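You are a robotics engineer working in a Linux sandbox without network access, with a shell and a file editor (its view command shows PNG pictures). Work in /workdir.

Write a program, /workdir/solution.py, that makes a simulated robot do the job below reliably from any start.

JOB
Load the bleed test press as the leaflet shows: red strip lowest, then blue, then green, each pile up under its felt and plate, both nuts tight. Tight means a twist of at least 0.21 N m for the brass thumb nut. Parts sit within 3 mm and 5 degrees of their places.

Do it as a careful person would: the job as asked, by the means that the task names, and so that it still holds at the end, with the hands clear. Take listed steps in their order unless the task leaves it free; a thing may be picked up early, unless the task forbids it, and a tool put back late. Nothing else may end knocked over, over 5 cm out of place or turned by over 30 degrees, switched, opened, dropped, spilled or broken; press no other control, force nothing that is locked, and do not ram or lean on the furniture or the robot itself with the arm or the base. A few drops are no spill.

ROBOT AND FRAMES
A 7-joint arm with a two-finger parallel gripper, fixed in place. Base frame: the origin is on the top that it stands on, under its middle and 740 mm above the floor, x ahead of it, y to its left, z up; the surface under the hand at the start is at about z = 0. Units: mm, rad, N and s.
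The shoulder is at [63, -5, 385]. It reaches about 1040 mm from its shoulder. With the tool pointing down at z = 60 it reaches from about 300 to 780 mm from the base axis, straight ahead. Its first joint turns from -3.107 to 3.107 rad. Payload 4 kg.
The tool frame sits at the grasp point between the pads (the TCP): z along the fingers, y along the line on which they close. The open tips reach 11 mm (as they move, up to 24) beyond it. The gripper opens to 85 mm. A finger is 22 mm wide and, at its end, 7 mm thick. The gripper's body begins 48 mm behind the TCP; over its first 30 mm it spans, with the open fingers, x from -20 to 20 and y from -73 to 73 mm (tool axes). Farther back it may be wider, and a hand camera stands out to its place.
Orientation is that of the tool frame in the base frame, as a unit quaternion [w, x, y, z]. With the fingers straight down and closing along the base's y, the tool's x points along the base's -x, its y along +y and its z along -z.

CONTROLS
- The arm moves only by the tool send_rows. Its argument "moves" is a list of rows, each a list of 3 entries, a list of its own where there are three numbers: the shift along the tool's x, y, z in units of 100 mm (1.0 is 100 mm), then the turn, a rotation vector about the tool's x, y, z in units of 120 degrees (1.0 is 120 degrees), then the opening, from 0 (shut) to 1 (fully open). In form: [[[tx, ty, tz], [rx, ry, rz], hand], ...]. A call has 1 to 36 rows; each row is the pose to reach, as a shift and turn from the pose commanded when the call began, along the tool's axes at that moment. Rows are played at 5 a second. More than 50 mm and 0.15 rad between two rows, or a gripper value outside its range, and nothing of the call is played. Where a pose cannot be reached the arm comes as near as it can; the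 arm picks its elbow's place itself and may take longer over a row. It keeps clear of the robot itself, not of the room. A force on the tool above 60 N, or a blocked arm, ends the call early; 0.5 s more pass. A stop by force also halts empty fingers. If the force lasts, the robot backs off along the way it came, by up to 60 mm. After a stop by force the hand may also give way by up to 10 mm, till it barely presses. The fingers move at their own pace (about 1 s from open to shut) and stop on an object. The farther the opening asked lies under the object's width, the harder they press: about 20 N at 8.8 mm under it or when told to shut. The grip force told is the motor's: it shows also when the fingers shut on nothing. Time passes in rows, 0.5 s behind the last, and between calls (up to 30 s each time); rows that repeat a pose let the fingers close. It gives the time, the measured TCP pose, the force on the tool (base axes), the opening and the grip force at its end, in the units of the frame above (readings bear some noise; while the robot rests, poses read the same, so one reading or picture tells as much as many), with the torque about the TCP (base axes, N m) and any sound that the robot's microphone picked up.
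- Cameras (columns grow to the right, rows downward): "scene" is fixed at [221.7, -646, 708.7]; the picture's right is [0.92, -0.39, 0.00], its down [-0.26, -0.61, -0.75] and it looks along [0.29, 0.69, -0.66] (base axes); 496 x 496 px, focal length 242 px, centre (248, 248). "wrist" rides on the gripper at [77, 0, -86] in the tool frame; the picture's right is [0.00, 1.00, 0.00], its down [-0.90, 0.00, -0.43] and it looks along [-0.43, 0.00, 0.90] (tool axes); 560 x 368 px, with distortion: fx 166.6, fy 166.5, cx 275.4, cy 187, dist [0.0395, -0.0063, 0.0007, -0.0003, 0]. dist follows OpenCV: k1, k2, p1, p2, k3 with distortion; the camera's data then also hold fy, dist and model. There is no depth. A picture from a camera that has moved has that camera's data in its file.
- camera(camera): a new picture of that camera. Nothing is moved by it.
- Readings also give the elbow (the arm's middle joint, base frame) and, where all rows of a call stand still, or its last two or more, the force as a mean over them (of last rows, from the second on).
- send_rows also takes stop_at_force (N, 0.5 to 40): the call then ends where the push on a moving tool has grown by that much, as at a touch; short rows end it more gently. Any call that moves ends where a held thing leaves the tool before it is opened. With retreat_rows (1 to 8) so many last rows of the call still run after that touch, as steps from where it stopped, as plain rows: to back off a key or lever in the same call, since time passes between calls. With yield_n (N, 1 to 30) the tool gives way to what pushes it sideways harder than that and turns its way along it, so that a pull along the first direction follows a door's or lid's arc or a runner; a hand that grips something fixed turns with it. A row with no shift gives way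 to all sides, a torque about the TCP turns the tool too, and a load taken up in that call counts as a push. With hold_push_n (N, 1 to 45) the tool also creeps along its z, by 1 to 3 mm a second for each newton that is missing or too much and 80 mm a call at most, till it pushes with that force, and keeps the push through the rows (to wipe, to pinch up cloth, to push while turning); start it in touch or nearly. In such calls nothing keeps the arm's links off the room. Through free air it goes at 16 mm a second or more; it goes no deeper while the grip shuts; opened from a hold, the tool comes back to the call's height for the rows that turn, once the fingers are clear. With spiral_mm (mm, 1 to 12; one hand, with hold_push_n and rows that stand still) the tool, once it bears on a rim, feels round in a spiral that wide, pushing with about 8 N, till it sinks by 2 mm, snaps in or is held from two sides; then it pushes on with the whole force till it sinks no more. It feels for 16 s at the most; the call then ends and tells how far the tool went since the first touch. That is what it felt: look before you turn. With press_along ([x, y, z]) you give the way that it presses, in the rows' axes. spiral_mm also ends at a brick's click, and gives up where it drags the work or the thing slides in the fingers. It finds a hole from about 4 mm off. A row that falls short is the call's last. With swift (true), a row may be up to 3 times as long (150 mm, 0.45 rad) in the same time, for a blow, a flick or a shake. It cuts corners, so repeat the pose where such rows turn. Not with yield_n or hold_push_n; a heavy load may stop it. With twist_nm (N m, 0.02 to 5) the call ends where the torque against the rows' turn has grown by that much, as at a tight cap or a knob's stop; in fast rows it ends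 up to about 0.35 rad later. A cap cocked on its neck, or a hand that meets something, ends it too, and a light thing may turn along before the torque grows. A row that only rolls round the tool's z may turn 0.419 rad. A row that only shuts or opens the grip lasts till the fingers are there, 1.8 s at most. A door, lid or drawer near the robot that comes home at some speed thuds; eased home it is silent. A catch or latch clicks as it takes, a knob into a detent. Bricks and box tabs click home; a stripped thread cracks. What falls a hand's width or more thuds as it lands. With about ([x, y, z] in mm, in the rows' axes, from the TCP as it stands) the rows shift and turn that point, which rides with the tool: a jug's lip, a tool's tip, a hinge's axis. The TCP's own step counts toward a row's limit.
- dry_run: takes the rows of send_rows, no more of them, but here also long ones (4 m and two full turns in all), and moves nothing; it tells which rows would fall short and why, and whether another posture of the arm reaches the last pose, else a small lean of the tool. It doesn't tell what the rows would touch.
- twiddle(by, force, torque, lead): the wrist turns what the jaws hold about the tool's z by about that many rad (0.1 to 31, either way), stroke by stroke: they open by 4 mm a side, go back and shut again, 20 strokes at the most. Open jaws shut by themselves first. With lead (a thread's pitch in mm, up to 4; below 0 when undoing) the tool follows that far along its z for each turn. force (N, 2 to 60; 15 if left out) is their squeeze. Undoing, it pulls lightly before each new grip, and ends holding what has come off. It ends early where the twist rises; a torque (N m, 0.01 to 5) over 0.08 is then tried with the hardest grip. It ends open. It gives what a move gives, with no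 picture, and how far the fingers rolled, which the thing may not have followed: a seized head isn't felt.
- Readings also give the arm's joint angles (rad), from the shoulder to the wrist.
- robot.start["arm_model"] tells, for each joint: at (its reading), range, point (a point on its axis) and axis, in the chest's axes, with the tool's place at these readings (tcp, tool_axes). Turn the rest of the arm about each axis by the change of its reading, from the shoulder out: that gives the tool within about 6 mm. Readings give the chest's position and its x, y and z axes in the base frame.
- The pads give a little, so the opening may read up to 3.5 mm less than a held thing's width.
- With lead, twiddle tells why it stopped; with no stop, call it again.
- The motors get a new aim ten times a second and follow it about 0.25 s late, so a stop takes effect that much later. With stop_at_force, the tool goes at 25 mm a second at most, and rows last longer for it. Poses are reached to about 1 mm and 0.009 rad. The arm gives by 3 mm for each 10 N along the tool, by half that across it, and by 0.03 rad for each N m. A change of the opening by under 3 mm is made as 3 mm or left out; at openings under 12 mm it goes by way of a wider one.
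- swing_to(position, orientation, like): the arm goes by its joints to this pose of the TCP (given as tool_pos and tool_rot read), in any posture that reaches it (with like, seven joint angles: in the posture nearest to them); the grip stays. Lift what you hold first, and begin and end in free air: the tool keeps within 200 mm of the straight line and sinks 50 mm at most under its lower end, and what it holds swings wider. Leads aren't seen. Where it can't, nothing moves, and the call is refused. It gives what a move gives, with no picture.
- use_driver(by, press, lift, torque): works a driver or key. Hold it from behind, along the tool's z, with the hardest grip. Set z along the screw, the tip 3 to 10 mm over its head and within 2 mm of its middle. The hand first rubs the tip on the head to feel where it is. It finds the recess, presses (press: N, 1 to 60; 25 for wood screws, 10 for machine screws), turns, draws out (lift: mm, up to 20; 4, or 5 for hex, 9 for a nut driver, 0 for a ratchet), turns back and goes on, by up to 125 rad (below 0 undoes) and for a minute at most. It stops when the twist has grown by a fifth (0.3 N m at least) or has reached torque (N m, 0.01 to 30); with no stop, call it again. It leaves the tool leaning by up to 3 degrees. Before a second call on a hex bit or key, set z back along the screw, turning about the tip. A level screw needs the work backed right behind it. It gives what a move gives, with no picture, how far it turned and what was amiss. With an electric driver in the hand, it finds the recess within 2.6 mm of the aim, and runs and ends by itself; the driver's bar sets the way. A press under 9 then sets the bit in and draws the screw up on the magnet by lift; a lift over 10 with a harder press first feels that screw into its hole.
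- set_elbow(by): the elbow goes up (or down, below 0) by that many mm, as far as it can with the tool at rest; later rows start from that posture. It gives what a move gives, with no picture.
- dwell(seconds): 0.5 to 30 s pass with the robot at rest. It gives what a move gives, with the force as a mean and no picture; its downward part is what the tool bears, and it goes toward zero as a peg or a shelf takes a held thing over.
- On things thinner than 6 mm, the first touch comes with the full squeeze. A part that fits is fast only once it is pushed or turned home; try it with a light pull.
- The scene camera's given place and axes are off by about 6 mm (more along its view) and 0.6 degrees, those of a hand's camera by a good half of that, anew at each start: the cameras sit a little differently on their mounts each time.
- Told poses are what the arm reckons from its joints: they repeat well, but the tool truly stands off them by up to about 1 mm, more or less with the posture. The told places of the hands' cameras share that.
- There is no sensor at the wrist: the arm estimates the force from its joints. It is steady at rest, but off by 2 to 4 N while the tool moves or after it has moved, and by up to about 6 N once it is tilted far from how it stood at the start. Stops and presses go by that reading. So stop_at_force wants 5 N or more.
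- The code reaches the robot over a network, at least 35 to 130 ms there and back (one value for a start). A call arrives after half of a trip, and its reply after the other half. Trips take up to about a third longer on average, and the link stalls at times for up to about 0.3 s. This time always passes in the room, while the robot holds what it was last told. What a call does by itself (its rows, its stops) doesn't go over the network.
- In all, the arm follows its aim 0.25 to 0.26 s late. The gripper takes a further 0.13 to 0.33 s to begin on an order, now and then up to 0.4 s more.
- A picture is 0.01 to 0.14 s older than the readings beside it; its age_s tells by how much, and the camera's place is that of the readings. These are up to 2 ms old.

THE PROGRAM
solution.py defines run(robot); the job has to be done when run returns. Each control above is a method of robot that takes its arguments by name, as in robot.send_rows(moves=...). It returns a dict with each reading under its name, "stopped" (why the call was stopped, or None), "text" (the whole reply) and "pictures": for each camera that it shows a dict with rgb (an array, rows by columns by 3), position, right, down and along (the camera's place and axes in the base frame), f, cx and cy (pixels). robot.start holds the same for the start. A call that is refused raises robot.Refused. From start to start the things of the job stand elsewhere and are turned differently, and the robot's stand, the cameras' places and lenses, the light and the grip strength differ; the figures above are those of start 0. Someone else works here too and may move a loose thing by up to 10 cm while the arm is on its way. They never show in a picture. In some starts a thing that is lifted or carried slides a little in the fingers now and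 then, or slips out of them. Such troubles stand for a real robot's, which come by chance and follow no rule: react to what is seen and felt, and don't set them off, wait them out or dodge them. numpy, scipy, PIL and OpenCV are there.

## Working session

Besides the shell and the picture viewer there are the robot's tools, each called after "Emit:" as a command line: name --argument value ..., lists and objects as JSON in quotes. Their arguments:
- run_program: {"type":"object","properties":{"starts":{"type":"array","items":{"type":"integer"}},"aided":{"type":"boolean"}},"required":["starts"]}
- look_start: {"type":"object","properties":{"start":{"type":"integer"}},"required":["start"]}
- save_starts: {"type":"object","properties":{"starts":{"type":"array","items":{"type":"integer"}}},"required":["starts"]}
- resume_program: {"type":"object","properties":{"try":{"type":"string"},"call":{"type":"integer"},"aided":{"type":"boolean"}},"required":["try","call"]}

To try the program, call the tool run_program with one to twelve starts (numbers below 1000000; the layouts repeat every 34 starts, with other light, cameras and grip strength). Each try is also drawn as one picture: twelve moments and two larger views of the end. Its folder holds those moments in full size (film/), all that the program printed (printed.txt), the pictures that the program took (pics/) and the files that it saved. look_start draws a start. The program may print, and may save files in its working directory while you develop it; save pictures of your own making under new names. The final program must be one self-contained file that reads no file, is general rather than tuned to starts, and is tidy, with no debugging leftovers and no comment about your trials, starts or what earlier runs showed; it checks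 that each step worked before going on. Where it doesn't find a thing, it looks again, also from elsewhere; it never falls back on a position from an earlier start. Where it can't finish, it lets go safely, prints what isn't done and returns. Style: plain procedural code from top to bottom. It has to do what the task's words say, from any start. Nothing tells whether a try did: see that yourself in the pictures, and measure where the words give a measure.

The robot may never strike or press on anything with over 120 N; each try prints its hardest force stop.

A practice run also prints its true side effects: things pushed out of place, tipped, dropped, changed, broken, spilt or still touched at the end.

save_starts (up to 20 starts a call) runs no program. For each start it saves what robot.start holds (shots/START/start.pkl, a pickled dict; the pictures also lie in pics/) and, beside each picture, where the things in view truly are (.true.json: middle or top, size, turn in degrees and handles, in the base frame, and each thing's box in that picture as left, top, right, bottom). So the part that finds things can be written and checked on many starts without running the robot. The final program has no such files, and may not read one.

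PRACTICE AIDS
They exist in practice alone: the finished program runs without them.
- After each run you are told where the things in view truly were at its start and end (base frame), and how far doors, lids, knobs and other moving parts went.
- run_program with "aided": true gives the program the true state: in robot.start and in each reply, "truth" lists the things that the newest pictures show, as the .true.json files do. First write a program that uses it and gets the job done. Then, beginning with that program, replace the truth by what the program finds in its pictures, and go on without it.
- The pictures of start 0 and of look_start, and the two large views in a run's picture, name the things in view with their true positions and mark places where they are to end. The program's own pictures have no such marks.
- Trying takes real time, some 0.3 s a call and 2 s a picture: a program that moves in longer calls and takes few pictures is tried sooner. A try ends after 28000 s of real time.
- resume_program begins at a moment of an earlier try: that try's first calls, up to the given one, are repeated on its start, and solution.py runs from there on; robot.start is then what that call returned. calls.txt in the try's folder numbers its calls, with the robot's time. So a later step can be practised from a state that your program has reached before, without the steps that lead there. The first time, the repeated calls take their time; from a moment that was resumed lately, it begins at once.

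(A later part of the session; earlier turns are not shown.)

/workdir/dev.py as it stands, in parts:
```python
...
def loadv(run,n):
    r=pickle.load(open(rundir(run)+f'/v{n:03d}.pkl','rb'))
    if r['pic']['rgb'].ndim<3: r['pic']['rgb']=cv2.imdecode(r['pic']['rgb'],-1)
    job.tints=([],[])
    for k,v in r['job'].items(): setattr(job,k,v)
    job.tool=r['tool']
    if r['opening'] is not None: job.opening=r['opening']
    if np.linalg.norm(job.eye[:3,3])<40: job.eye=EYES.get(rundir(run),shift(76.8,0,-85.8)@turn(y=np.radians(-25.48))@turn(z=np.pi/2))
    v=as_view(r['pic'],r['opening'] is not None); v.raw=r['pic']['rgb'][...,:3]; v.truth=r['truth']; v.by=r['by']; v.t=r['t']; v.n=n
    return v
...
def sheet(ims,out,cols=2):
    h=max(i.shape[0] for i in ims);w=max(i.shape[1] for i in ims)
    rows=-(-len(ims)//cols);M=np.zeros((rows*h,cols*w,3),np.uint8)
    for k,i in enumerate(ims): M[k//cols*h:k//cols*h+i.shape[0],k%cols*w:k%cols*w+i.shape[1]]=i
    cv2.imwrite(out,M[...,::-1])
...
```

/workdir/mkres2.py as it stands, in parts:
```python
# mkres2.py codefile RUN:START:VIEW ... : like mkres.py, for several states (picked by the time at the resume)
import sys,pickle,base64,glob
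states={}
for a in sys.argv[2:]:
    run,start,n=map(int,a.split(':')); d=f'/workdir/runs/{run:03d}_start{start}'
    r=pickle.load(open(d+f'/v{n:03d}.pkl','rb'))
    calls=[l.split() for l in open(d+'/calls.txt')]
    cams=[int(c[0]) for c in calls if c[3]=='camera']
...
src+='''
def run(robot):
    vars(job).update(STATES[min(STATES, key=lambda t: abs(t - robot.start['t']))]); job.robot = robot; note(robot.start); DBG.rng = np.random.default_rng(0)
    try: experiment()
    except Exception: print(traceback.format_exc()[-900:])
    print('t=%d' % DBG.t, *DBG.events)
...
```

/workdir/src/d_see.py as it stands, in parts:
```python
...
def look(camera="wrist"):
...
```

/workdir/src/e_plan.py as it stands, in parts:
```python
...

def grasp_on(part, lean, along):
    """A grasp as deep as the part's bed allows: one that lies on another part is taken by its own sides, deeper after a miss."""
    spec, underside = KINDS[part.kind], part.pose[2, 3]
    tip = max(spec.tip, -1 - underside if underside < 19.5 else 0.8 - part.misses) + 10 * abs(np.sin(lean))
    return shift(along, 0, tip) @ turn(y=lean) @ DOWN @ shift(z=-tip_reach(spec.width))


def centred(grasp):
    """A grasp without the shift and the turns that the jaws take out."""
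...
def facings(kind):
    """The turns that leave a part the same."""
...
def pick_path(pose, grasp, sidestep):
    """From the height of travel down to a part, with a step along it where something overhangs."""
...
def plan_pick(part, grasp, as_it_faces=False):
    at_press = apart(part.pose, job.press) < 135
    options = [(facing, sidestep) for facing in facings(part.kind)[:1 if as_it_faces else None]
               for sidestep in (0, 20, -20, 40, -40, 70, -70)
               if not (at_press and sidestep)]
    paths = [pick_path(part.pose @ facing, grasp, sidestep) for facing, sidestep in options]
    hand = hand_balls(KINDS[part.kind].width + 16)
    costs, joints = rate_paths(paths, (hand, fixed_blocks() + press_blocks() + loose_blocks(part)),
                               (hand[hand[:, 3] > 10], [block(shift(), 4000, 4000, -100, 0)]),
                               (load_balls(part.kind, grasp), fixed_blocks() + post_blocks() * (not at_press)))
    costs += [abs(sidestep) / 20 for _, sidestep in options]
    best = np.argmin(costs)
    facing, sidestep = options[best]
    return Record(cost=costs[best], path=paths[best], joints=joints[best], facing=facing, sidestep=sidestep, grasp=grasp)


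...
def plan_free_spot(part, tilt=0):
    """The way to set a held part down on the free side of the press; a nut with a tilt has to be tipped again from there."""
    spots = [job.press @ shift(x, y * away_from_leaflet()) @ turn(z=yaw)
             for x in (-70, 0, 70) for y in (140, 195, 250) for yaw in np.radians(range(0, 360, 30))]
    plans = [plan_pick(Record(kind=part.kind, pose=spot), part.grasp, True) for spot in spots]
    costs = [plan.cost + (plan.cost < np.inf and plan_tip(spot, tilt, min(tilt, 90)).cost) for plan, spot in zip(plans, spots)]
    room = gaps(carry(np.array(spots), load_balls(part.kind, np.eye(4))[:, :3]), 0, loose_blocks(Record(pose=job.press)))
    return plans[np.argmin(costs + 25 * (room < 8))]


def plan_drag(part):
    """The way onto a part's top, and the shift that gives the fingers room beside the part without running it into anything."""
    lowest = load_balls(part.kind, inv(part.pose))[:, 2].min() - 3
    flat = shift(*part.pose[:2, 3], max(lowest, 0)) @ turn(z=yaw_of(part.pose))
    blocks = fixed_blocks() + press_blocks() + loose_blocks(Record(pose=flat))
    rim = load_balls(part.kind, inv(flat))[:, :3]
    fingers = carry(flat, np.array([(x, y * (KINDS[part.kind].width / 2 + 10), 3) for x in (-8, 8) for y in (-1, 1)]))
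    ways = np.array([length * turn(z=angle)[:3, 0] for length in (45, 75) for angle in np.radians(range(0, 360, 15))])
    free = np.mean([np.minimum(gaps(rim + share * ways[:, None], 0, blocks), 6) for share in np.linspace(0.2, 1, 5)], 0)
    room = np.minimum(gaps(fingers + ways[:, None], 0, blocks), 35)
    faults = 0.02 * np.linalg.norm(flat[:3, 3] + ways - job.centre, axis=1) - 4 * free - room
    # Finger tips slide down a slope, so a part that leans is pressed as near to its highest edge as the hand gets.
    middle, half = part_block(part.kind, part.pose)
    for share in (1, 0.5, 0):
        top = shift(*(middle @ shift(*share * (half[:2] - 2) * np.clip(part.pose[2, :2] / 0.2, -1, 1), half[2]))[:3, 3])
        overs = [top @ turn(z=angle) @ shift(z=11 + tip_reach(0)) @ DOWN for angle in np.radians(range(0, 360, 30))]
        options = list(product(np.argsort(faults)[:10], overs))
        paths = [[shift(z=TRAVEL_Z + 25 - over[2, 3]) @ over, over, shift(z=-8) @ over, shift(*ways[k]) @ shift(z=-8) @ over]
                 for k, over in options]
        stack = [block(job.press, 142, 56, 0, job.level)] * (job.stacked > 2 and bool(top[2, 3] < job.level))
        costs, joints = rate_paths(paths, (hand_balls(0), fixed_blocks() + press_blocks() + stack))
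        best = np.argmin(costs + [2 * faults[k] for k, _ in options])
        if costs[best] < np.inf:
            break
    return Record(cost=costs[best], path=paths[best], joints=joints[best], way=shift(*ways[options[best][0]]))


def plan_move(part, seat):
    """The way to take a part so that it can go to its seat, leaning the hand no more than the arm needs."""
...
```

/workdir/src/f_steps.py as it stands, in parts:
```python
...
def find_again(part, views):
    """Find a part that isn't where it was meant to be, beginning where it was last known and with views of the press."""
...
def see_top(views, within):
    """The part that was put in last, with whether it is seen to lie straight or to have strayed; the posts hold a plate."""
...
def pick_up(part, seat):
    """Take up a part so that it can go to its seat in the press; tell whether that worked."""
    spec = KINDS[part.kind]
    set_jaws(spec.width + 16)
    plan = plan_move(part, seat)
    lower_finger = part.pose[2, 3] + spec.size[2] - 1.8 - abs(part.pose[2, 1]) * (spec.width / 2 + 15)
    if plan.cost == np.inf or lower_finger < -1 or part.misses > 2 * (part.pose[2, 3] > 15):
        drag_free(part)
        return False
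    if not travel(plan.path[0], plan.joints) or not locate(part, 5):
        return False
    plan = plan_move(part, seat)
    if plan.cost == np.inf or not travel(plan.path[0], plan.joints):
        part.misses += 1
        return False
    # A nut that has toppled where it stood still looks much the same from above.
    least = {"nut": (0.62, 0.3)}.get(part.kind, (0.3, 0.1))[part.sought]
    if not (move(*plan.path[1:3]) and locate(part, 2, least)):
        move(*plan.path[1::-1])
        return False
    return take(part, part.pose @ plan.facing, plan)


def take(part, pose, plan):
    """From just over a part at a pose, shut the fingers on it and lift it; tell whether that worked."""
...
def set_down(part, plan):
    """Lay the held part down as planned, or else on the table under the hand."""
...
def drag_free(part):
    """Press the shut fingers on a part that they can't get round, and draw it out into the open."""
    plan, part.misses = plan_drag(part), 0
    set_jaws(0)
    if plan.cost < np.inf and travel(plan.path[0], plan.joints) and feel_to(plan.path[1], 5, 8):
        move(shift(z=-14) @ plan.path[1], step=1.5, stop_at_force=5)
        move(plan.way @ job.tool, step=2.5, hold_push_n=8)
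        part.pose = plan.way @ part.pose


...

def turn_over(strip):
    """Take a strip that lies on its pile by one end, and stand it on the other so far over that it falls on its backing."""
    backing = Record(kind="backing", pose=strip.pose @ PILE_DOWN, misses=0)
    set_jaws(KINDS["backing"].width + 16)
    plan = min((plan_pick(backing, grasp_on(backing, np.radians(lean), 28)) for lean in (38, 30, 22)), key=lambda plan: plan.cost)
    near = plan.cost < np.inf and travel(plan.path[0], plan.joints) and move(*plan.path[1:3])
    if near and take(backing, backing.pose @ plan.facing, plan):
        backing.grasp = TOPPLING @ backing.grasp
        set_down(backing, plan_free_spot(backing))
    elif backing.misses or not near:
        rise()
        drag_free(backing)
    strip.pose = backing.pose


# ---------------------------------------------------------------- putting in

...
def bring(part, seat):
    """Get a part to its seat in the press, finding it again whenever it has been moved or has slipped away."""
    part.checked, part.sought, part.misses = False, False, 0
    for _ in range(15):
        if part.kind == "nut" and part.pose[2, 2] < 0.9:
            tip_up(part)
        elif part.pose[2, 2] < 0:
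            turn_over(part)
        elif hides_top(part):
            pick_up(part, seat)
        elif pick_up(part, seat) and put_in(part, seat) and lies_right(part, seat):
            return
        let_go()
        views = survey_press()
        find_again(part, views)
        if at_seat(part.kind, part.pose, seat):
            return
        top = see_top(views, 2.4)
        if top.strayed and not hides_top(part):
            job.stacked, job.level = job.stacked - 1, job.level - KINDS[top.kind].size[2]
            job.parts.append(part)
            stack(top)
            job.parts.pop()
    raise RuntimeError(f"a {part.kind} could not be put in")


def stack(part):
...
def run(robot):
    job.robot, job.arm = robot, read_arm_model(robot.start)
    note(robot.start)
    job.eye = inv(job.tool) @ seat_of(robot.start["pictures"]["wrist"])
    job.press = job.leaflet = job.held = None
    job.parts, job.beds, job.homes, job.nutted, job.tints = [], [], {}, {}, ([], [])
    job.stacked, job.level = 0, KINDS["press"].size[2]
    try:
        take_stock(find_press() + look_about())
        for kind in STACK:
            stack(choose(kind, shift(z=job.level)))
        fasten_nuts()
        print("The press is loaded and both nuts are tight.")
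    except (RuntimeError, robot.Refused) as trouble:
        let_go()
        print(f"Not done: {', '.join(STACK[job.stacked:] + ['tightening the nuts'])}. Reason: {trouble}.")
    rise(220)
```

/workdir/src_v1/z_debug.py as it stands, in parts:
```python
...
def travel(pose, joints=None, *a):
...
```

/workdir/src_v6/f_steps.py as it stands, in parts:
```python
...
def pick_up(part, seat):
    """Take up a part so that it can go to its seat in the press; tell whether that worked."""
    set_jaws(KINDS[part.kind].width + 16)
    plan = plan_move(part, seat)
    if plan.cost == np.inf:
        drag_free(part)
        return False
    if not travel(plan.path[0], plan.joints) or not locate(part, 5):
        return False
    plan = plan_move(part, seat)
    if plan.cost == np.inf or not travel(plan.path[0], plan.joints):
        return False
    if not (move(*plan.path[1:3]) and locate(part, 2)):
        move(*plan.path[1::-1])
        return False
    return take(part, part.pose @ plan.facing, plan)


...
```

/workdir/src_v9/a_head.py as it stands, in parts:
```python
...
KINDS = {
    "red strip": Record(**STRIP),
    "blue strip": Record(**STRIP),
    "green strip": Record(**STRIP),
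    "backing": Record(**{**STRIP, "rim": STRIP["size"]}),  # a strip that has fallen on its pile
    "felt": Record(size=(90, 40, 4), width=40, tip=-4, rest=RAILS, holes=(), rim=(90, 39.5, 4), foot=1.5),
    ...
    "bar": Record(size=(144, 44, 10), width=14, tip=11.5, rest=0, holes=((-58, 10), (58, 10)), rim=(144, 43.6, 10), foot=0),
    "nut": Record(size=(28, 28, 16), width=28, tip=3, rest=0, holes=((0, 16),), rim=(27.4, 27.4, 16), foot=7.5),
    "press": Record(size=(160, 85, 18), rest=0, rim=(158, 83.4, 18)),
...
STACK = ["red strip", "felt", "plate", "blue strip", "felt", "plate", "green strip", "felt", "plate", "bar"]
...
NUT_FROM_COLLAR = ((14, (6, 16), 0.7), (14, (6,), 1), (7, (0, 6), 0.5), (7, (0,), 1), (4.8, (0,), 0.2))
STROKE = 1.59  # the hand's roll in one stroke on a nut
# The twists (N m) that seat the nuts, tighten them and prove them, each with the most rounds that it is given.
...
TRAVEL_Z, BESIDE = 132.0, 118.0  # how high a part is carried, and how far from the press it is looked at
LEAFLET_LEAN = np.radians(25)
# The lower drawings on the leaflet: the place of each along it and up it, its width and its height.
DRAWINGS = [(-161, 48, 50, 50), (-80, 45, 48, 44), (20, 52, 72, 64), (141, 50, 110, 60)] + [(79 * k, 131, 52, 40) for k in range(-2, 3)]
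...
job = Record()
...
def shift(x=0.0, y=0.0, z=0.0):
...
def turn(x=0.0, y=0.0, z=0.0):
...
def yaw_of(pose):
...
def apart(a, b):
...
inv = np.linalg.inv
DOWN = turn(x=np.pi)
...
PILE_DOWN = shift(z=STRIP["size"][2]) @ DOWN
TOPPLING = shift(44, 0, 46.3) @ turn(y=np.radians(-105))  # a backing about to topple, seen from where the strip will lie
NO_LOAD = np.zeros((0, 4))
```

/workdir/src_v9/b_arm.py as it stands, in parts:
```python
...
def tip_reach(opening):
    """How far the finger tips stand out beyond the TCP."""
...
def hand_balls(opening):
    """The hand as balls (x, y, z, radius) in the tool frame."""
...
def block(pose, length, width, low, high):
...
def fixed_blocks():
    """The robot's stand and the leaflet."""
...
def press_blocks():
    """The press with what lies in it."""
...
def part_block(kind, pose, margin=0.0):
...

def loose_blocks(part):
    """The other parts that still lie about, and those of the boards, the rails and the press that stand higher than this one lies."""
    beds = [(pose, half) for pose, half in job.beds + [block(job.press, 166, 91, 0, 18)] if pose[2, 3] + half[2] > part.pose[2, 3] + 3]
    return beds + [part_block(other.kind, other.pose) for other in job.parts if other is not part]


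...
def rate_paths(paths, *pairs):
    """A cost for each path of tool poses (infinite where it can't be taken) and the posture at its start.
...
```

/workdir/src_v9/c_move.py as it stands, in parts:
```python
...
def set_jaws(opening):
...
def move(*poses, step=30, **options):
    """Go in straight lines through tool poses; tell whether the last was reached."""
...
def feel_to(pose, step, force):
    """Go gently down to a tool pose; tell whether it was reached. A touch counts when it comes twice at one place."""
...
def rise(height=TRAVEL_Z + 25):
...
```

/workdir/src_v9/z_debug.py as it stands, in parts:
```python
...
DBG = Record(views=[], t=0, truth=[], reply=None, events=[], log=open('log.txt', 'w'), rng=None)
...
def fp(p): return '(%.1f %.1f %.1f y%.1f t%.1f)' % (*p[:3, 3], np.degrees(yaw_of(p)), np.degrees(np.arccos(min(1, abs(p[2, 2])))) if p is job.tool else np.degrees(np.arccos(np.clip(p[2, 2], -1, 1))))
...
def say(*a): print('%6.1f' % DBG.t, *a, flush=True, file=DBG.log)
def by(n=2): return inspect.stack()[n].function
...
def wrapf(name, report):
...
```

View /workdir/pics/a.png

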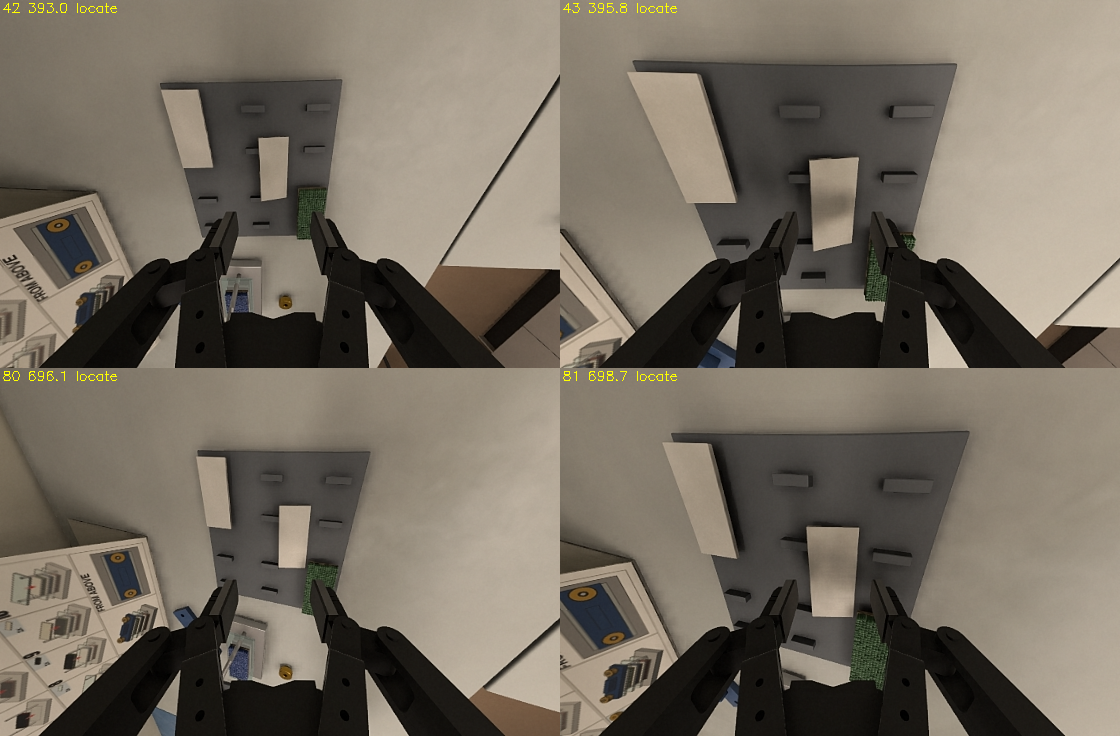

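```bash
cd /workdir && cp -r src src_v10 && python3 - <<'EOF'
def sub(f,a,b):
    s=open(f).read(); assert s.count(a)==1,(f,a,s.count(a)); open(f,'w').write(s.replace(a,b))
sub('src/b_arm.py','''def loose_blocks(part):
    """The other parts that still lie about, and those of the boards, the rails and the press that stand higher than this one lies."""
    beds = [(pose, half) for pose, half in job.beds + [block(job.press, 166, 91, 0, 18)] if pose[2, 3] + half[2] > part.pose[2, 3] + 3]
    return beds + [part_block(other.kind, other.pose) for other in job.parts if other is not part]
''','''def loose_blocks(height, but=None):
    """The parts that still lie about, and those of the boards, the rails and the press that stand above a height."""
    beds = [(pose, half) for pose, half in job.beds + [block(job.press, 166, 91, 0, 18)] if pose[2, 3] + half[2] > height + 3]
    return beds + [part_block(part.kind, part.pose) for part in job.parts if part is not but]
''')
sub('src/e_plan.py','''def grasp_on(part, lean, along):
''','''def as_taken(part):
    """A part's pose for the jaws. One that slopes so far that a finger would strand beside it is taken level, at its lower edge."""
    spec, slope = KINDS[part.kind], part.pose[2, 1]
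    if 15 * abs(slope) < spec.size[2] - 0.8:
        return part.pose
    return shift(z=-abs(slope) * spec.width / 2) @ part.pose @ turn(x=-np.arcsin(slope))


def grasp_on(part, lean, along):
''')
sub('src/e_plan.py','''KINDS[part.kind], part.pose[2, 3]
''','''KINDS[part.kind], as_taken(part)[2, 3]
''')
sub('src/e_plan.py','''    at_press = apart(part.pose, job.press) < 135
''','''    pose, at_press = as_taken(part), apart(part.pose, job.press) < 135
''')
sub('src/e_plan.py','''pick_path(part.pose @ facing, grasp, sidestep)''','''pick_path(pose @ facing, grasp, sidestep)''')
sub('src/e_plan.py','''press_blocks() + loose_blocks(part)),''','''press_blocks() + loose_blocks(pose[2, 3], part)),''')
sub('src/e_plan.py','''loose_blocks(Record(pose=job.press))''','''loose_blocks(0)''')
sub('src/e_plan.py','''loose_blocks(Record(pose=flat))''','''loose_blocks(flat[2, 3])''')
sub('src/e_plan.py','''- 4 * free - room
''','''- 4 * free - room
    faults += sum(np.maximum(ways @ way / np.linalg.norm(way), 0) / 2 for start, way in job.drags if apart(start, part.pose) < 8)
''')
sub('src/e_plan.py','''    """The way onto a part's top, and the shift that gives the fingers room beside the part without running it into anything."""
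''','''    """The way onto a part's top, and the shift that gives the fingers room beside the part without running it into anything.

    A shift that was tried from this place before is shunned.
    """
''')
sub('src/f_steps.py','''    lower_finger = part.pose[2, 3] + spec.size[2] - 1.8 - abs(part.pose[2, 1]) * (spec.width / 2 + 15)
    if plan.cost == np.inf or lower_finger < -1 or part.misses''','''    if plan.cost == np.inf or part.misses''')
sub('src/f_steps.py','''    spec = KINDS[part.kind]
    set_jaws(spec.width + 16)
    plan = plan_move(part, seat)
''','''    set_jaws(KINDS[part.kind].width + 16)
    plan = plan_move(part, seat)
''')
sub('src/f_steps.py','''take(part, part.pose @ plan.facing, plan)''','''take(part, as_taken(part) @ plan.facing, plan)''')
sub('src/f_steps.py','''take(backing, backing.pose @ plan.facing, plan)''','''take(backing, as_taken(backing) @ plan.facing, plan)''')
sub('src/f_steps.py','''        part.pose = plan.way @ part.pose
''','''        job.drags.append((part.pose, plan.way[:3, 3]))
        part.pose = plan.way @ part.pose
''')
sub('src/f_steps.py','''def turn_over(strip):
''','''def push_over(bar):
    """Right a bar that rests on its rib and one edge: the shut fingers lift the other edge and push it over."""
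    flat = shift(*bar.pose[:2, 3], tip_reach(0)) @ turn(z=yaw_of(bar.pose) + np.pi * (bar.pose[2, 1] < 0))
    paths = [[flat @ shift(0, y, z) @ facing @ DOWN for y, z in BAR_PUSH] for facing in facings("bar")]
    costs, joints = rate_paths(paths, (hand_balls(0), fixed_blocks() + press_blocks() + loose_blocks(0)))
    path = paths[np.argmin(costs)]
    set_jaws(0)
    if costs.min() < np.inf and travel(path[0], joints[np.argmin(costs)]) and feel_to(path[1], 5, 8):
        move(*path[2:], step=4, stop_at_force=12)
    else:
        rise()
        drag_free(bar)


def turn_over(strip):
''')
sub('src/f_steps.py','''        elif part.pose[2, 2] < 0:
''','''        elif part.kind == "bar" and abs(part.pose[2, 1]) > 0.6:
            push_over(part)
        elif part.pose[2, 2] < 0:
''')
sub('src/f_steps.py','''    job.parts, job.beds, job.homes, job.nutted, job.tints = [], [], {}, {}, ([], [])
''','''    job.parts, job.beds, job.drags, job.homes, job.nutted, job.tints = [], [], [], {}, {}, ([], [])
''')
sub('src/f_steps.py','see_top(views, 2.4)','see_top(views, 2.1)')
sub('src/a_head.py','''STROKE = 1.59''','''BAR_PUSH = ((33, TRAVEL_Z), (33, 23), (23, 23), (8, 38), (-42, 38))  # the finger tips' way across an overturned bar, and their height
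STROKE = 1.59''')
s=open('src/a_head.py').read()
l=[x for x in s.split('\n') if x.startswith('BAR_PUSH')][0]
s=s.replace(l+'\n','').replace('LEAFLET_LEAN = ',l+'\nLEAFLET_LEAN = ',1); open('src/a_head.py','w').write(s)
sub('dev.py','job.tints=([],[])','job.tints=([],[]); job.drags=[]')
sub('mkres2.py',"    vars(job).update(","    job.drags = []; vars(job).update(")
EOF
cat >> src/z_debug.py <<'EOF'
wrapf('push_over', lambda r, bar: say('PUSHED', fp(job.tool), DBG.reply['ft_force']))
EOF
./build.sh; grep -n "FOUND bar\|locate bar" runs/046_start144/log.txt | head -8;  grep -n "survey_press" runs/046_start144/log.txt | sed -n 5,8p | cut -c1-80; grep -n "survey_press" runs/046_start139/log.txt | sed -n 2,7p | cut -c1-80
```

```text
1509 solution.py
214: 745.8   fit locate bar v 84 (508.4 105.2 0.0 y152.7 t0.0) s0.89 m0.89 err[0.2 1.0 z0.0 y-0.3] tilt 0
216: 748.9   fit locate bar v 85 (508.8 105.3 0.0 y152.7 t0.0) s0.80 m0.80 err[-0.1 0.7 z0.0 y-0.3] tilt 0
224: 790.2 FOUND bar (489.5 393.9 15.6 y68.6 t47.6) err[-0.1 0.6 z13.0 y-0.4] tilt 133
236: 871.7 FOUND bar (557.1 376.3 17.0 y68.3 t0.0) 
238: 889.2   fit locate bar v 98 (557.0 376.5 17.0 y68.4 t0.0) s1.00 m1.00 
240: 891.9   fit locate bar v 99 (557.1 376.8 17.0 y68.3 t0.0) s0.78 m0.78 
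249: 947.4 FOUND bar (556.9 376.3 17.0 y68.4 t0.0) 
251: 961.6   fit locate bar v 108 (557.2 376.7 17.0 y68.3 t0.0) s1.00 m1.00 
219: 790.2   fit survey_press press v 89 (519.4 249.8 0.0 y0.1 t0.0) s0.98 m0.98
229: 853.5   fit survey_press press v 93 (519.6 249.9 0.0 y0.1 t0.0) s1.00 m0.92
242: 929.2   fit survey_press press v 103 (519.7 249.9 0.0 y0.1 t0.0) s1.00 m0.8
255: 997.9   fit survey_press press v 113 (519.6 249.7 0.0 y0.1 t0.0) s0.96 m0.7
102: 358.0   fit survey_press press v 37 (429.8 149.5 0.0 y-0.0 t0.0) s0.97 m0.9
120: 433.6   fit survey_press press v 47 (429.9 149.6 0.0 y-0.1 t0.0) s1.00 m1.0
138: 507.7   fit survey_press press v 57 (430.1 149.6 0.0 y-0.1 t0.0) s0.97 m0.9
157: 583.9   fit survey_press press v 67 (429.9 149.6 0.0 y-0.1 t0.0) s1.00 m1.0
174: 659.6   fit survey_press press v 75 (430.0 149.9 0.0 y0.0 t0.0) s1.00 m1.00
189: 736.1   fit survey_press press v 85 (430.0 149.5 0.0 y-0.0 t0.0) s0.97 m0.9
```

```bash
cd /workdir && python3 - <<'EOF'
def sub(f,a,b):
    s=open(f).read(); assert s.count(a)==1,(f,a,s.count(a)); open(f,'w').write(s.replace(a,b))
sub('src/a_head.py','''BAR_PUSH = ((33, TRAVEL_Z), (33, 23), (23, 23), (8, 38), (-42, 38))  # the finger tips' way across an overturned bar, and their height''','''BAR_PUSH = ((33, 116), (33, 7), (23, 7), (8, 22), (-42, 22))  # the finger tips' way across and over an overturned bar''')
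sub('src/f_steps.py','''    flat = shift(*bar.pose[:2, 3], tip_reach(0)) @ turn(z=yaw_of(bar.pose) + np.pi * (bar.pose[2, 1] < 0))
    paths = [[flat @ shift(0, y, z) @ facing @ DOWN''','''    flat = shift(*bar.pose[:3, 3]) @ turn(z=yaw_of(bar.pose) + np.pi * (bar.pose[2, 1] < 0))
    paths = [[flat @ shift(0, y, z + tip_reach(0)) @ facing @ DOWN''')
EOF
cat > x8.py <<'EOF'
def experiment():
    kind = STACK[job.stacked]; job.jaws = 85
    part = Record(kind=kind, pose=shift(*{'bar': (490, 390), 'felt': (700, 85)}[kind]))
    find_again(part, [])
    stack(part)
    look()
EOF
python3 mkres2.py x8.py 46:144:86 46:139:64
```

```text
try 046_start144 call 423 ['look_round', 'survey_press', 'g', 'bring', 'stack', 'run'] 774.1
try 046_start139 call 277 ['look_round', 'survey_press', 'g', 'bring', 'stack', 'run'] 568.4
```

Emit:
resume_program --try "046_start144" --call 423 --aided true

```text
start 144: the program ran to its end; ended at 1180 s after 151 calls; force stops 0; side effects: none; picture: runs/047_start144/film.png
truly, at the start (base frame, mm): red carpet strip middle [306.0, 340.0, 23.0], turned -154.0 degrees; white felt pad middle [160.0, 357.0, 19.0], turned -154.0 degrees; clear press plate middle [778.0, 425.0, 20.0], turned 160.0 degrees; blue carpet strip middle [340.0, 270.0, 23.0], turned -154.0 degrees; white felt pad middle [194.0, 286.0, 19.0], turned -154.0 degrees; clear press plate middle [747.0, 340.0, 20.0], turned 160.0 degrees; green carpet strip middle [272.0, 411.0, 23.0], turned -154.0 degrees; white felt pad middle [228.0, 216.0, 19.0], turned -154.0 degrees; clear press plate middle [715.0, 256.0, 20.0], turned 160.0 degrees; blue pressure bar middle [509.0, 106.0, 13.0], turned 153.0 degrees; brass thumb nut middle [573.0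, 481.0, 8.0], turned -44.0 degrees; brass thumb nut middle [465.0, 413.0, 8.0], turned 176.0 degrees; specimen board middle [250.0, 313.0, 9.0], turned -154.0 degrees; strip holder middle [206.0, 810.0, 33.0], turned 90.0 degrees; strip holder middle [148.0, 810.0, 33.0], turned 90.0 degrees; strip holder middle [264.0, 810.0, 33.0], turned 90.0 degrees
truly, at the end (base frame, mm): clear press plate middle [520.0, 250.0, 75.0], turned -180.0 degrees; clear press plate middle [519.0, 251.0, 55.0], turned -180.0 degrees; clear press plate middle [519.0, 251.0, 35.0], turned 180.0 degrees; blue pressure bar middle [519.0, 251.0, 90.0], turned -180.0 degrees; brass thumb nut middle [573.0, 481.0, 8.0], turned -44.0 degrees; brass thumb nut middle [323.0, 458.0, 8.0], turned -156.0 degrees; bleed test press middle [520.0, 250.0, 55.0], turned 180.0 degrees; plate board middle [747.0, 340.0, 9.0], turned 160.0 degrees; leaflet middle [563.0, -66.0, 133.0], turned 179.0 degrees; specimen board middle [249.0, 313.0, 9.0], turned -154.0 degrees
t=1179 bar@791 bar@859 bar@928 bar@998 bar@1065 bar@1131
```

Emit:
resume_program --try "046_start139" --call 277 --aided true

```text
start 139: the program ran to its end; ended at 638 s after 37 calls; force stops 0; side effects: none; picture: runs/048_start139/film.png
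truly, at the start (base frame, mm): red carpet strip middle [626.0, 109.0, 23.0], turned 3.0 degrees; white felt pad middle [754.0, 38.0, 19.0], turned 3.0 degrees; clear press plate middle [201.0, 20.0, 20.0], turned 5.0 degrees; blue carpet strip middle [622.0, 187.0, 23.0], turned 3.0 degrees; white felt pad middle [750.0, 115.0, 19.0], turned 3.0 degrees; clear press plate middle [194.0, 110.0, 20.0], turned 5.0 degrees; green carpet strip middle [630.0, 31.0, 23.0], turned 3.0 degrees; white felt pad middle [746.0, 193.0, 19.0], turned 3.0 degrees; clear press plate middle [187.0, 200.0, 20.0], turned 5.0 degrees; blue pressure bar middle [424.0, 274.0, 13.0], turned -147.0 degrees; brass thumb nut middle [323.0, 15.0, 8.0], turned -2.0 degrees; brass thumb nut middle [393.0, 56.0, 8.0], turned 7.0 degrees; leaflet middle [443.0, 455.0, 133.0], turned -1.0 degrees; bleed test press middle [430.0, 150.0, 55.0], turned 0.0 degrees
truly, at the end (base frame, mm): red carpet strip middle [430.0, 151.0, 23.0], turned 0.0 degrees; white felt pad middle [430.0, 150.0, 31.0], turned 0.0 degrees; clear press plate middle [201.0, 20.0, 20.0], turned 5.0 degrees; blue carpet strip middle [430.0, 150.0, 43.0], turned 0.0 degrees; white felt pad middle [431.0, 151.0, 51.0], turned 1.0 degrees; clear press plate middle [194.0, 110.0, 20.0], turned 5.0 degrees; green carpet strip middle [630.0, 31.0, 23.0], turned 3.0 degrees; white felt pad middle [746.0, 193.0, 19.0], turned 3.0 degrees; clear press plate middle [429.0, 150.0, 35.0], turned 0.0 degrees; blue pressure bar middle [424.0, 274.0, 13.0], turned -147.0 degrees; brass thumb nut middle [323.0, 15.0, 8.0], turned -2.0 degrees; brass thumb nut middle [393.0, 56.0, 8.0], turned 7.0 degrees; bleed test press middle [430.0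, 150.0, 55.0], turned 0.0 degrees; plate board middle [194.0, 110.0, 9.0], turned 5.0 degrees; specimen board middle [688.0, 112.0, 9.0], turned 3.0 degrees; leaflet middle [443.0, 455.0, 133.0], turned -1.0 degrees
t=638 felt@587
```

```bash
cd /workdir && F='search_near\|TRAVEL\|survey_press\|measure_hold\|SURVEY\|see_top'; cut -c1-170 runs/047_start144/log.txt | grep -v "$F" | head -60; cut -c1-170 runs/048_start139/log.txt | grep -v "$F"
```

```text
 791.5 FOUND bar (489.9 393.5 14.8 y68.6 t47.7) err[-0.3 0.8 z12.2 y-0.4] tilt 133
 814.9 PUSHED (451.3 408.8 61.1 y68.7 t0.2) [2.8, -0.3, -0.1]
 859.4 FOUND bar (437.7 413.5 15.1 y68.5 t47.5) err[-0.8 1.4 z12.5 y0.5] tilt 133
 883.8 PUSHED (398.3 428.9 62.6 y68.2 t0.4) [1.6, 1.1, 2.4]
 928.8 FOUND bar (390.8 435.1 14.9 y72.5 t47.4) err[-0.5 0.8 z12.3 y0.5] tilt 133
 953.3 PUSHED (351.0 448.1 61.2 y72.5 t0.4) [-0.6, 0.2, -1.0]
 998.4 FOUND bar (370.6 447.0 14.5 y88.8 t47.1) err[-0.0 1.3 z11.9 y-0.2] tilt 133
1019.8   STOP stopped in row 16: the force on the tool changed by as much  (364.4 447.0 65.9 y88.5 t0.2) F [-0.3, 0.6, 0.0] T 0.03 op 0.0  ['push_over', 'g']
1019.8 PUSHED (364.4 447.0 65.9 y88.5 t0.2) [-0.3, 0.6, 0.0]
1065.6 FOUND bar (359.6 450.8 15.0 y97.5 t47.7) err[-0.9 0.9 z12.4 y0.5] tilt 133
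1087.6 PUSHED (318.2 445.2 61.3 y97.3 t0.2) [1.8, -0.3, 0.0]
1131.5 FOUND bar (347.5 449.9 9.2 y85.1 t27.4) err[-0.5 -0.2 z-0.4 y0.1] tilt 27
1138.3 PLAN bar cost 1 lean -0 along 0 side 0 (347.5 449.9 9.2 y85.1 t27.4)
1143.3   fit locate bar v 44 (347.5 450.4 9.2 y85.5 t27.4) s0.96 m0.96 err[-0.1 -0.1 z-0.3 y0.5] tilt 27
1143.3 PLAN bar cost 1 lean -0 along 0 side 0 (347.5 450.4 9.2 y85.5 t27.4)
1146.0   fit locate bar v 45 (346.9 450.7 9.6 y85.4 t27.4) s0.95 m0.95 err[0.2 0.6 z-0.0 y0.4] tilt 27
1157.6 PICK bar True op 14.1 grip 22.1 tip 11.4
1162.8   hold (519.2 367.2 132.7 y0.3 t0.2) err[0.2 0.2 z-0.3 y0.3] tilt 1 tip 10.5 op 14.1
1162.8   fit follow_press press v 46 (519.7 250.9 0.0 y-0.1 t0.0) s1.00 m1.00 err[-0.3 0.9 z0.0 y-0.1] tilt 0
1176.7 LOWERED bar True 0.8
1179.3 PUT bar True
 587.5 FOUND felt (700.6 80.3 13.3 y4.4 t15.7) err[-0.4 -0.1 z0.3 y0.4] tilt 14
 596.5 PLAN felt cost 1 lean -0 along 0 side 0 (700.6 80.3 13.3 y4.4 t15.7)
 603.9   fit locate felt v 4 (700.7 80.2 13.3 y4.2 t15.7) s1.00 m1.00 err[-0.3 -0.3 z0.2 y0.2] tilt 14
 603.9 PLAN felt cost 2 lean -0 along 0 side 0 (700.7 80.2 13.3 y4.2 t15.7)
 606.7   fit locate felt v 5 (700.7 80.0 13.3 y4.4 t15.7) s1.00 m1.00 err[-0.3 -0.4 z0.2 y0.4] tilt 14
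 611.1   STOP stopped in row 13: the force on the tool changed by as much  (699.9 80.7 27.7 y4.1 t0.1) F [0.1, 0.8, 1.3] T 0.2 op 56.0  ['feel_to', 'take']
 613.7   STOP stopped in row 4: the force on the tool changed by as much a (700.6 80.6 27.7 y4.1 t0.1) F [-0.5, 1.0, 0.8] T -0.09 op 56.0  ['feel_to', 'take']
 618.3 PICK felt True op 39.6 grip 23.5 tip 0.8
 622.0   hold (429.0 31.8 134.3 y-0.0 t1.0) err[-1.0 -0.2 z-2.7 y-0.0] tilt 13 tip -1.5 op 39.6
 622.0   fit follow_press press v 6 (430.3 149.6 0.0 y0.0 t0.0) s1.00 m1.00 err[0.3 -0.4 z0.0 y0.0] tilt 0
 638.0 PUT felt True
 638.0   fit lies_right felt v 7 (430.2 150.3 49.0 y-0.4 t0.0) s0.92 m0.92 err[-0.8 -0.7 z-0.0 y-1.4] tilt 0
```

```bash
cd /workdir && python3 - <<'EOF'
import re
def sub(f,a,b):
    s=open(f).read(); assert s.count(a)==1,(f,a,s.count(a)); open(f,'w').write(s.replace(a,b))
s=open('src/f_steps.py').read()
a=s.index('def push_over(bar):'); b=s.index('# ---------------------------------------------------------------- putting in')
s=s[:a]+'''def turn_over(part):
    """Take an overturned strip by one end, or the bar by its raised edge, and stand it so far over that it falls the right way up."""
    if part.kind == "bar":
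        held = Record(kind="flange", pose=part.pose @ turn(z=np.pi * (part.pose[2, 1] < 0)) @ FLANGE, misses=0)
        grasps = [grasp_on(held, np.radians(lean), 0) @ facing for lean in (0, 20, -20) for facing in facings("bar")]
    else:
        part.pose = part.pose @ PILE_DOWN
        held = Record(kind="backing", pose=part.pose, misses=0)
        grasps = [grasp_on(held, np.radians(lean), 28) for lean in (38, 30, 22)]
    set_jaws(KINDS[held.kind].width + 16)
    plan = min((plan_pick(held, grasp, part.kind == "bar") for grasp in grasps), key=lambda plan: plan.cost)
    near = plan.cost < np.inf and travel(plan.path[0], plan.joints) and move(*plan.path[1:3])
    if near and take(held, as_taken(held) @ plan.facing, plan):
        held.grasp = TOPPLING[held.kind] @ held.grasp
        set_down(held, plan_free_spot(held))
        part.pose = held.pose
    elif held.misses or not near:
        rise()
        drag_free(part)


'''+s[b:]
open('src/f_steps.py','w').write(s)
sub('src/f_steps.py','''        elif part.kind == "bar" and abs(part.pose[2, 1]) > 0.6:
            push_over(part)
        elif part.pose[2, 2] < 0:
''','''        elif part.pose[2, 2] < 0 or part.kind == "bar" and abs(part.pose[2, 1]) > 0.6:
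''')
s=open('src/a_head.py').read()
s=re.sub(r'BAR_PUSH = .*\n','',s)
s=s.replace('''TOPPLING = shift(44, 0, 46.3) @ turn(y=np.radians(-105))  # a backing about to topple, seen from where the strip will lie
''','''FLANGE = shift(0, -22, 5) @ turn(x=-np.pi / 2)
# A backing or a flange about to topple, seen from where the strip or the bar will lie.
TOPPLING = {"backing": shift(44, 0, 46.3) @ turn(y=np.radians(-105)), "flange": shift(0, 26, 3.5) @ turn(x=np.radians(40))}
''')
s=s.replace('''    "nut": Record(''','''    "flange": Record(size=(144, 44, 44), width=10, tip=34.5),  # an overturned bar, taken as if it stood on its lower edge
    "nut": Record(''')
open('src/a_head.py','w').write(s)
s=open('src/z_debug.py').read()
s=re.sub(r"wrapf\('push_over'.*\n",'',s); open('src/z_debug.py','w').write(s)
EOF
cat > t52.py <<'EOF'
from dev import *
v=loadv((46,144),86)
for x,y,yaw in ((489.9,393.5,68.6),(520,370,0),(520,370,180),(520,130,0),(520,130,180),(600,400,120),(600,400,-60),(450,420,-110)):
    P=shift(x,y,15.3)@turn(z=np.radians(yaw))@turn(x=np.radians(47))
    held=Record(kind='flange',pose=P@FLANGE,misses=0)
    grasps=[grasp_on(held,np.radians(l),0)@f for l in (0,20,-20) for f in facings('bar')]
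    plans=[plan_pick(held,g,True) for g in grasps]; plan=min(plans,key=lambda p:p.cost)
    held.grasp=TOPPLING['flange']@centred(plan.grasp); t=time.time(); fs=plan_free_spot(held)
    print(held.pose[:3,3],[round(p.cost,0) for p in plans],np.abs(centred(plan.grasp)-plan.grasp).max().round(2),'spot',fs.cost,(fs.path[3]@inv(held.grasp))[:3,3],fs.path[3][:3,2],time.time()-t)
EOF
python3 t52.py; python3 mkres2.py x8.py 46:144:86 46:139:64
```

```text
[507.27 386.69   2.62] [np.float64(inf), np.float64(inf), np.float64(inf), np.float64(inf), np.float64(18.0), np.float64(26.0)] 0.0 spot 1.3114695514690904 [589.48 390.01   0.  ] [-0.35  0.6  -0.72] 9.296151876449585
[520.   351.34   2.62] [np.float64(inf), np.float64(inf), np.float64(inf), np.float64(inf), np.float64(3.0), np.float64(6.0)] 0.0 spot 1.3114695514690904 [589.48 390.01   0.  ] [-0.35  0.6  -0.72] 9.583634614944458
[520.   388.66   2.62] [np.float64(inf), np.float64(inf), np.float64(inf), np.float64(inf), np.float64(inf), np.float64(inf)] 0.0 spot 0.6543475155729372 [589.48 390.01   0.  ] [-0.32  0.56 -0.77] 10.363035917282104
[520.   111.34   2.62] [np.float64(inf), np.float64(inf), np.float64(inf), np.float64(inf), np.float64(inf), np.float64(inf)] 0.0 spot 0.6543475155729372 [589.48 390.01   0.  ] [-0.32  0.56 -0.77] 10.378960371017456
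[520.   148.66   2.62] [np.float64(inf), np.float64(inf), np.float64(inf), np.float64(inf), np.float64(inf), np.float64(inf)] 0.0 spot 0.6543475155729372 [589.48 390.01   0.  ] [-0.32  0.56 -0.77] 10.078277587890625
[616.16 409.33   2.62] [np.float64(2.0), np.float64(11.0), np.float64(2.0), np.float64(9.0), np.float64(12.0), np.float64(inf)] 0.0 spot 0.6543475155729372 [589.48 390.01   0.  ] [-0.32  0.56 -0.77] 10.012678623199463
[583.84 390.67   2.62] [np.float64(inf), np.float64(inf), np.float64(inf), np.float64(inf), np.float64(inf), np.float64(inf)] 0.0 spot 0.6543475155729372 [589.48 390.01   0.  ] [-0.32  0.56 -0.77] 10.332415103912354
[432.46 426.38   2.62] [np.float64(inf), np.float64(inf), np.float64(inf), np.float64(inf), np.float64(inf), np.float64(inf)] 0.0 spot 0.6543475155729372 [589.48 390.01   0.  ] [-0.32  0.56 -0.77] 10.03586459159851
try 046_start144 call 423 ['look_round', 'survey_press', 'g', 'bring', 'stack', 'run'] 774.1
try 046_start139 call 277 ['look_round', 'survey_press', 'g', 'bring', 'stack', 'run'] 568.4
```

Emit:
resume_program --try "046_start144" --call 423 --aided true

```text
start 144: the program ran to its end; ended at 932 s after 64 calls; force stops 0; side effects: none; picture: runs/049_start144/film.png
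truly, at the start (base frame, mm): red carpet strip middle [306.0, 340.0, 23.0], turned -154.0 degrees; white felt pad middle [160.0, 357.0, 19.0], turned -154.0 degrees; clear press plate middle [778.0, 425.0, 20.0], turned 160.0 degrees; blue carpet strip middle [340.0, 270.0, 23.0], turned -154.0 degrees; white felt pad middle [194.0, 286.0, 19.0], turned -154.0 degrees; clear press plate middle [747.0, 340.0, 20.0], turned 160.0 degrees; green carpet strip middle [272.0, 411.0, 23.0], turned -154.0 degrees; white felt pad middle [228.0, 216.0, 19.0], turned -154.0 degrees; clear press plate middle [715.0, 256.0, 20.0], turned 160.0 degrees; blue pressure bar middle [509.0, 106.0, 13.0], turned 153.0 degrees; brass thumb nut middle [573.0, 481.0, 8.0], turned -44.0 degrees; brass thumb nut middle [465.0, 413.0, 8.0], turned 176.0 degrees; specimen board middle [250.0, 313.0, 9.0], turned -154.0 degrees; strip holder middle [206.0, 810.0, 33.0], turned 90.0 degrees; strip holder middle [148.0, 810.0, 33.0], turned 90.0 degrees; strip holder middle [264.0, 810.0, 33.0], turned 90.0 degrees
truly, at the end (base frame, mm): clear press plate middle [520.0, 250.0, 75.0], turned -180.0 degrees; clear press plate middle [519.0, 251.0, 55.0], turned -180.0 degrees; clear press plate middle [519.0, 251.0, 35.0], turned 180.0 degrees; blue pressure bar middle [520.0, 250.0, 90.0], turned 180.0 degrees; brass thumb nut middle [573.0, 481.0, 8.0], turned -44.0 degrees; brass thumb nut middle [460.0, 415.0, 8.0], turned 174.0 degrees; bleed test press middle [520.0, 250.0, 55.0], turned 180.0 degrees; plate board middle [747.0, 340.0, 9.0], turned 160.0 degrees; specimen board middle [250.0, 313.0, 9.0], turned -154.0 degrees; leaflet middle [563.0, -66.0, 133.0], turned 179.0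 degrees
t=931 bar@792 bar@885
```

```bash
cd /workdir && F='search_near\|TRAVEL\|survey_press\|measure_hold\|SURVEY\|see_top'; cut -c1-170 runs/049_start144/log.txt | grep -v "$F" | head -60
```

```text
 792.2 FOUND bar (489.8 393.5 14.8 y68.6 t47.5) err[-0.3 0.9 z12.2 y-0.4] tilt 133
 815.1 TAKE True op 10.1 lean 20 off [ 0.5 -0.  -0.1]
 843.6 SETDOWN flange cost 2 (589.4 390.4 0.0 y-149.7 t0.1) planned (589.5 390.0 -0.0 y-149.9 t0.0)
 885.1 FOUND bar (591.2 387.5 0.0 y30.6 t0.0) err[-0.9 -0.0 z0.0 y-0.4] tilt 0
 894.5 PLAN bar cost 0 lean -0 along 0 side 0 (591.2 387.5 0.0 y30.6 t0.0)
 901.5   fit locate bar v 12 (591.1 387.5 0.0 y30.5 t0.0) s0.93 m0.93 err[-1.1 0.0 z0.0 y-0.5] tilt 0
 901.5 PLAN bar cost 0 lean -0 along 0 side 0 (591.1 387.5 0.0 y30.5 t0.0)
 904.4   fit locate bar v 13 (591.5 387.6 0.0 y30.5 t0.0) s0.89 m0.89 err[-0.6 -0.1 z0.0 y-0.5] tilt 0
 912.7 PICK bar True op 14.1 grip 21.6 tip 11.3
 915.3   hold (519.2 368.1 132.9 y0.2 t0.4) err[0.3 0.1 z-0.1 y0.2] tilt 0 tip 11.0 op 14.1
 915.3   fit follow_press press v 14 (519.9 251.0 0.0 y-0.0 t0.0) s1.00 m1.00 err[-0.1 1.0 z0.0 y-0.0] tilt 0
 928.9 LOWERED bar True 1.1
 931.6 PUT bar True
```

```bash
cd /workdir && cp -r src src_v11 && cat > t52.py <<'EOF'
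from dev import *
ims=[]
for n in (1,5,6,7,9,13,17,18,19):
    v=loadv((45,135),n); x=v.raw.astype(float); im=np.uint8(np.clip((x-195)*255/60,0,255)); cv2.putText(im,str(n),(2,12),0,0.5,(255,0,0),1); ims.append(im)
    print(n,v.by[:2],np.mean(v.raw.min(-1)>=248), np.percentile(v.raw[v.raw.mean(-1)>=np.median(v.raw.mean(-1))],[5,25,50],axis=0).tolist())
sheet(ims,'pics/a.png',3)
EOF
python3 t52.py
```

```text
1 ['look_round', 'find_press'] 0.3736413043478261 [[251.0, 251.0, 230.0], [253.0, 253.0, 247.0], [255.0, 255.0, 253.0]]
5 ['look_round', 'find_press'] 0.4431337344720497 [[251.0, 251.0, 242.0], [253.0, 253.0, 251.0], [255.0, 255.0, 254.0]]
6 ['look_round', 'find_press'] 0.46858016304347827 [[251.0, 251.0, 245.0], [253.0, 253.0, 252.0], [255.0, 255.0, 254.0]]
7 ['look_round', 'find_press'] 0.4017954192546584 [[251.0, 251.0, 236.0], [253.0, 253.0, 250.0], [255.0, 255.0, 254.0]]
9 ['look_about', 'run'] 0.468847049689441 [[251.0, 251.0, 245.0], [254.0, 254.0, 252.0], [255.0, 255.0, 254.0]]
13 ['put_in', 'g'] 0.4405376552795031 [[251.0, 251.0, 239.0], [253.0, 253.0, 252.0], [255.0, 255.0, 254.0]]
17 ['put_in', 'g'] 0.2523631599378882 [[251.0, 245.0, 213.0], [253.0, 252.0, 233.0], [255.0, 255.0, 248.0]]
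18 ['lies_right', 'g'] 0.47119565217391307 [[251.0, 251.0, 245.0], [254.0, 254.0, 252.0], [255.0, 255.0, 254.0]]
19 ['look_round', 'search_widely'] 0.28238062888198756 [[251.0, 249.0, 217.0], [253.0, 253.0, 236.0], [255.0, 255.0, 251.0]]
```

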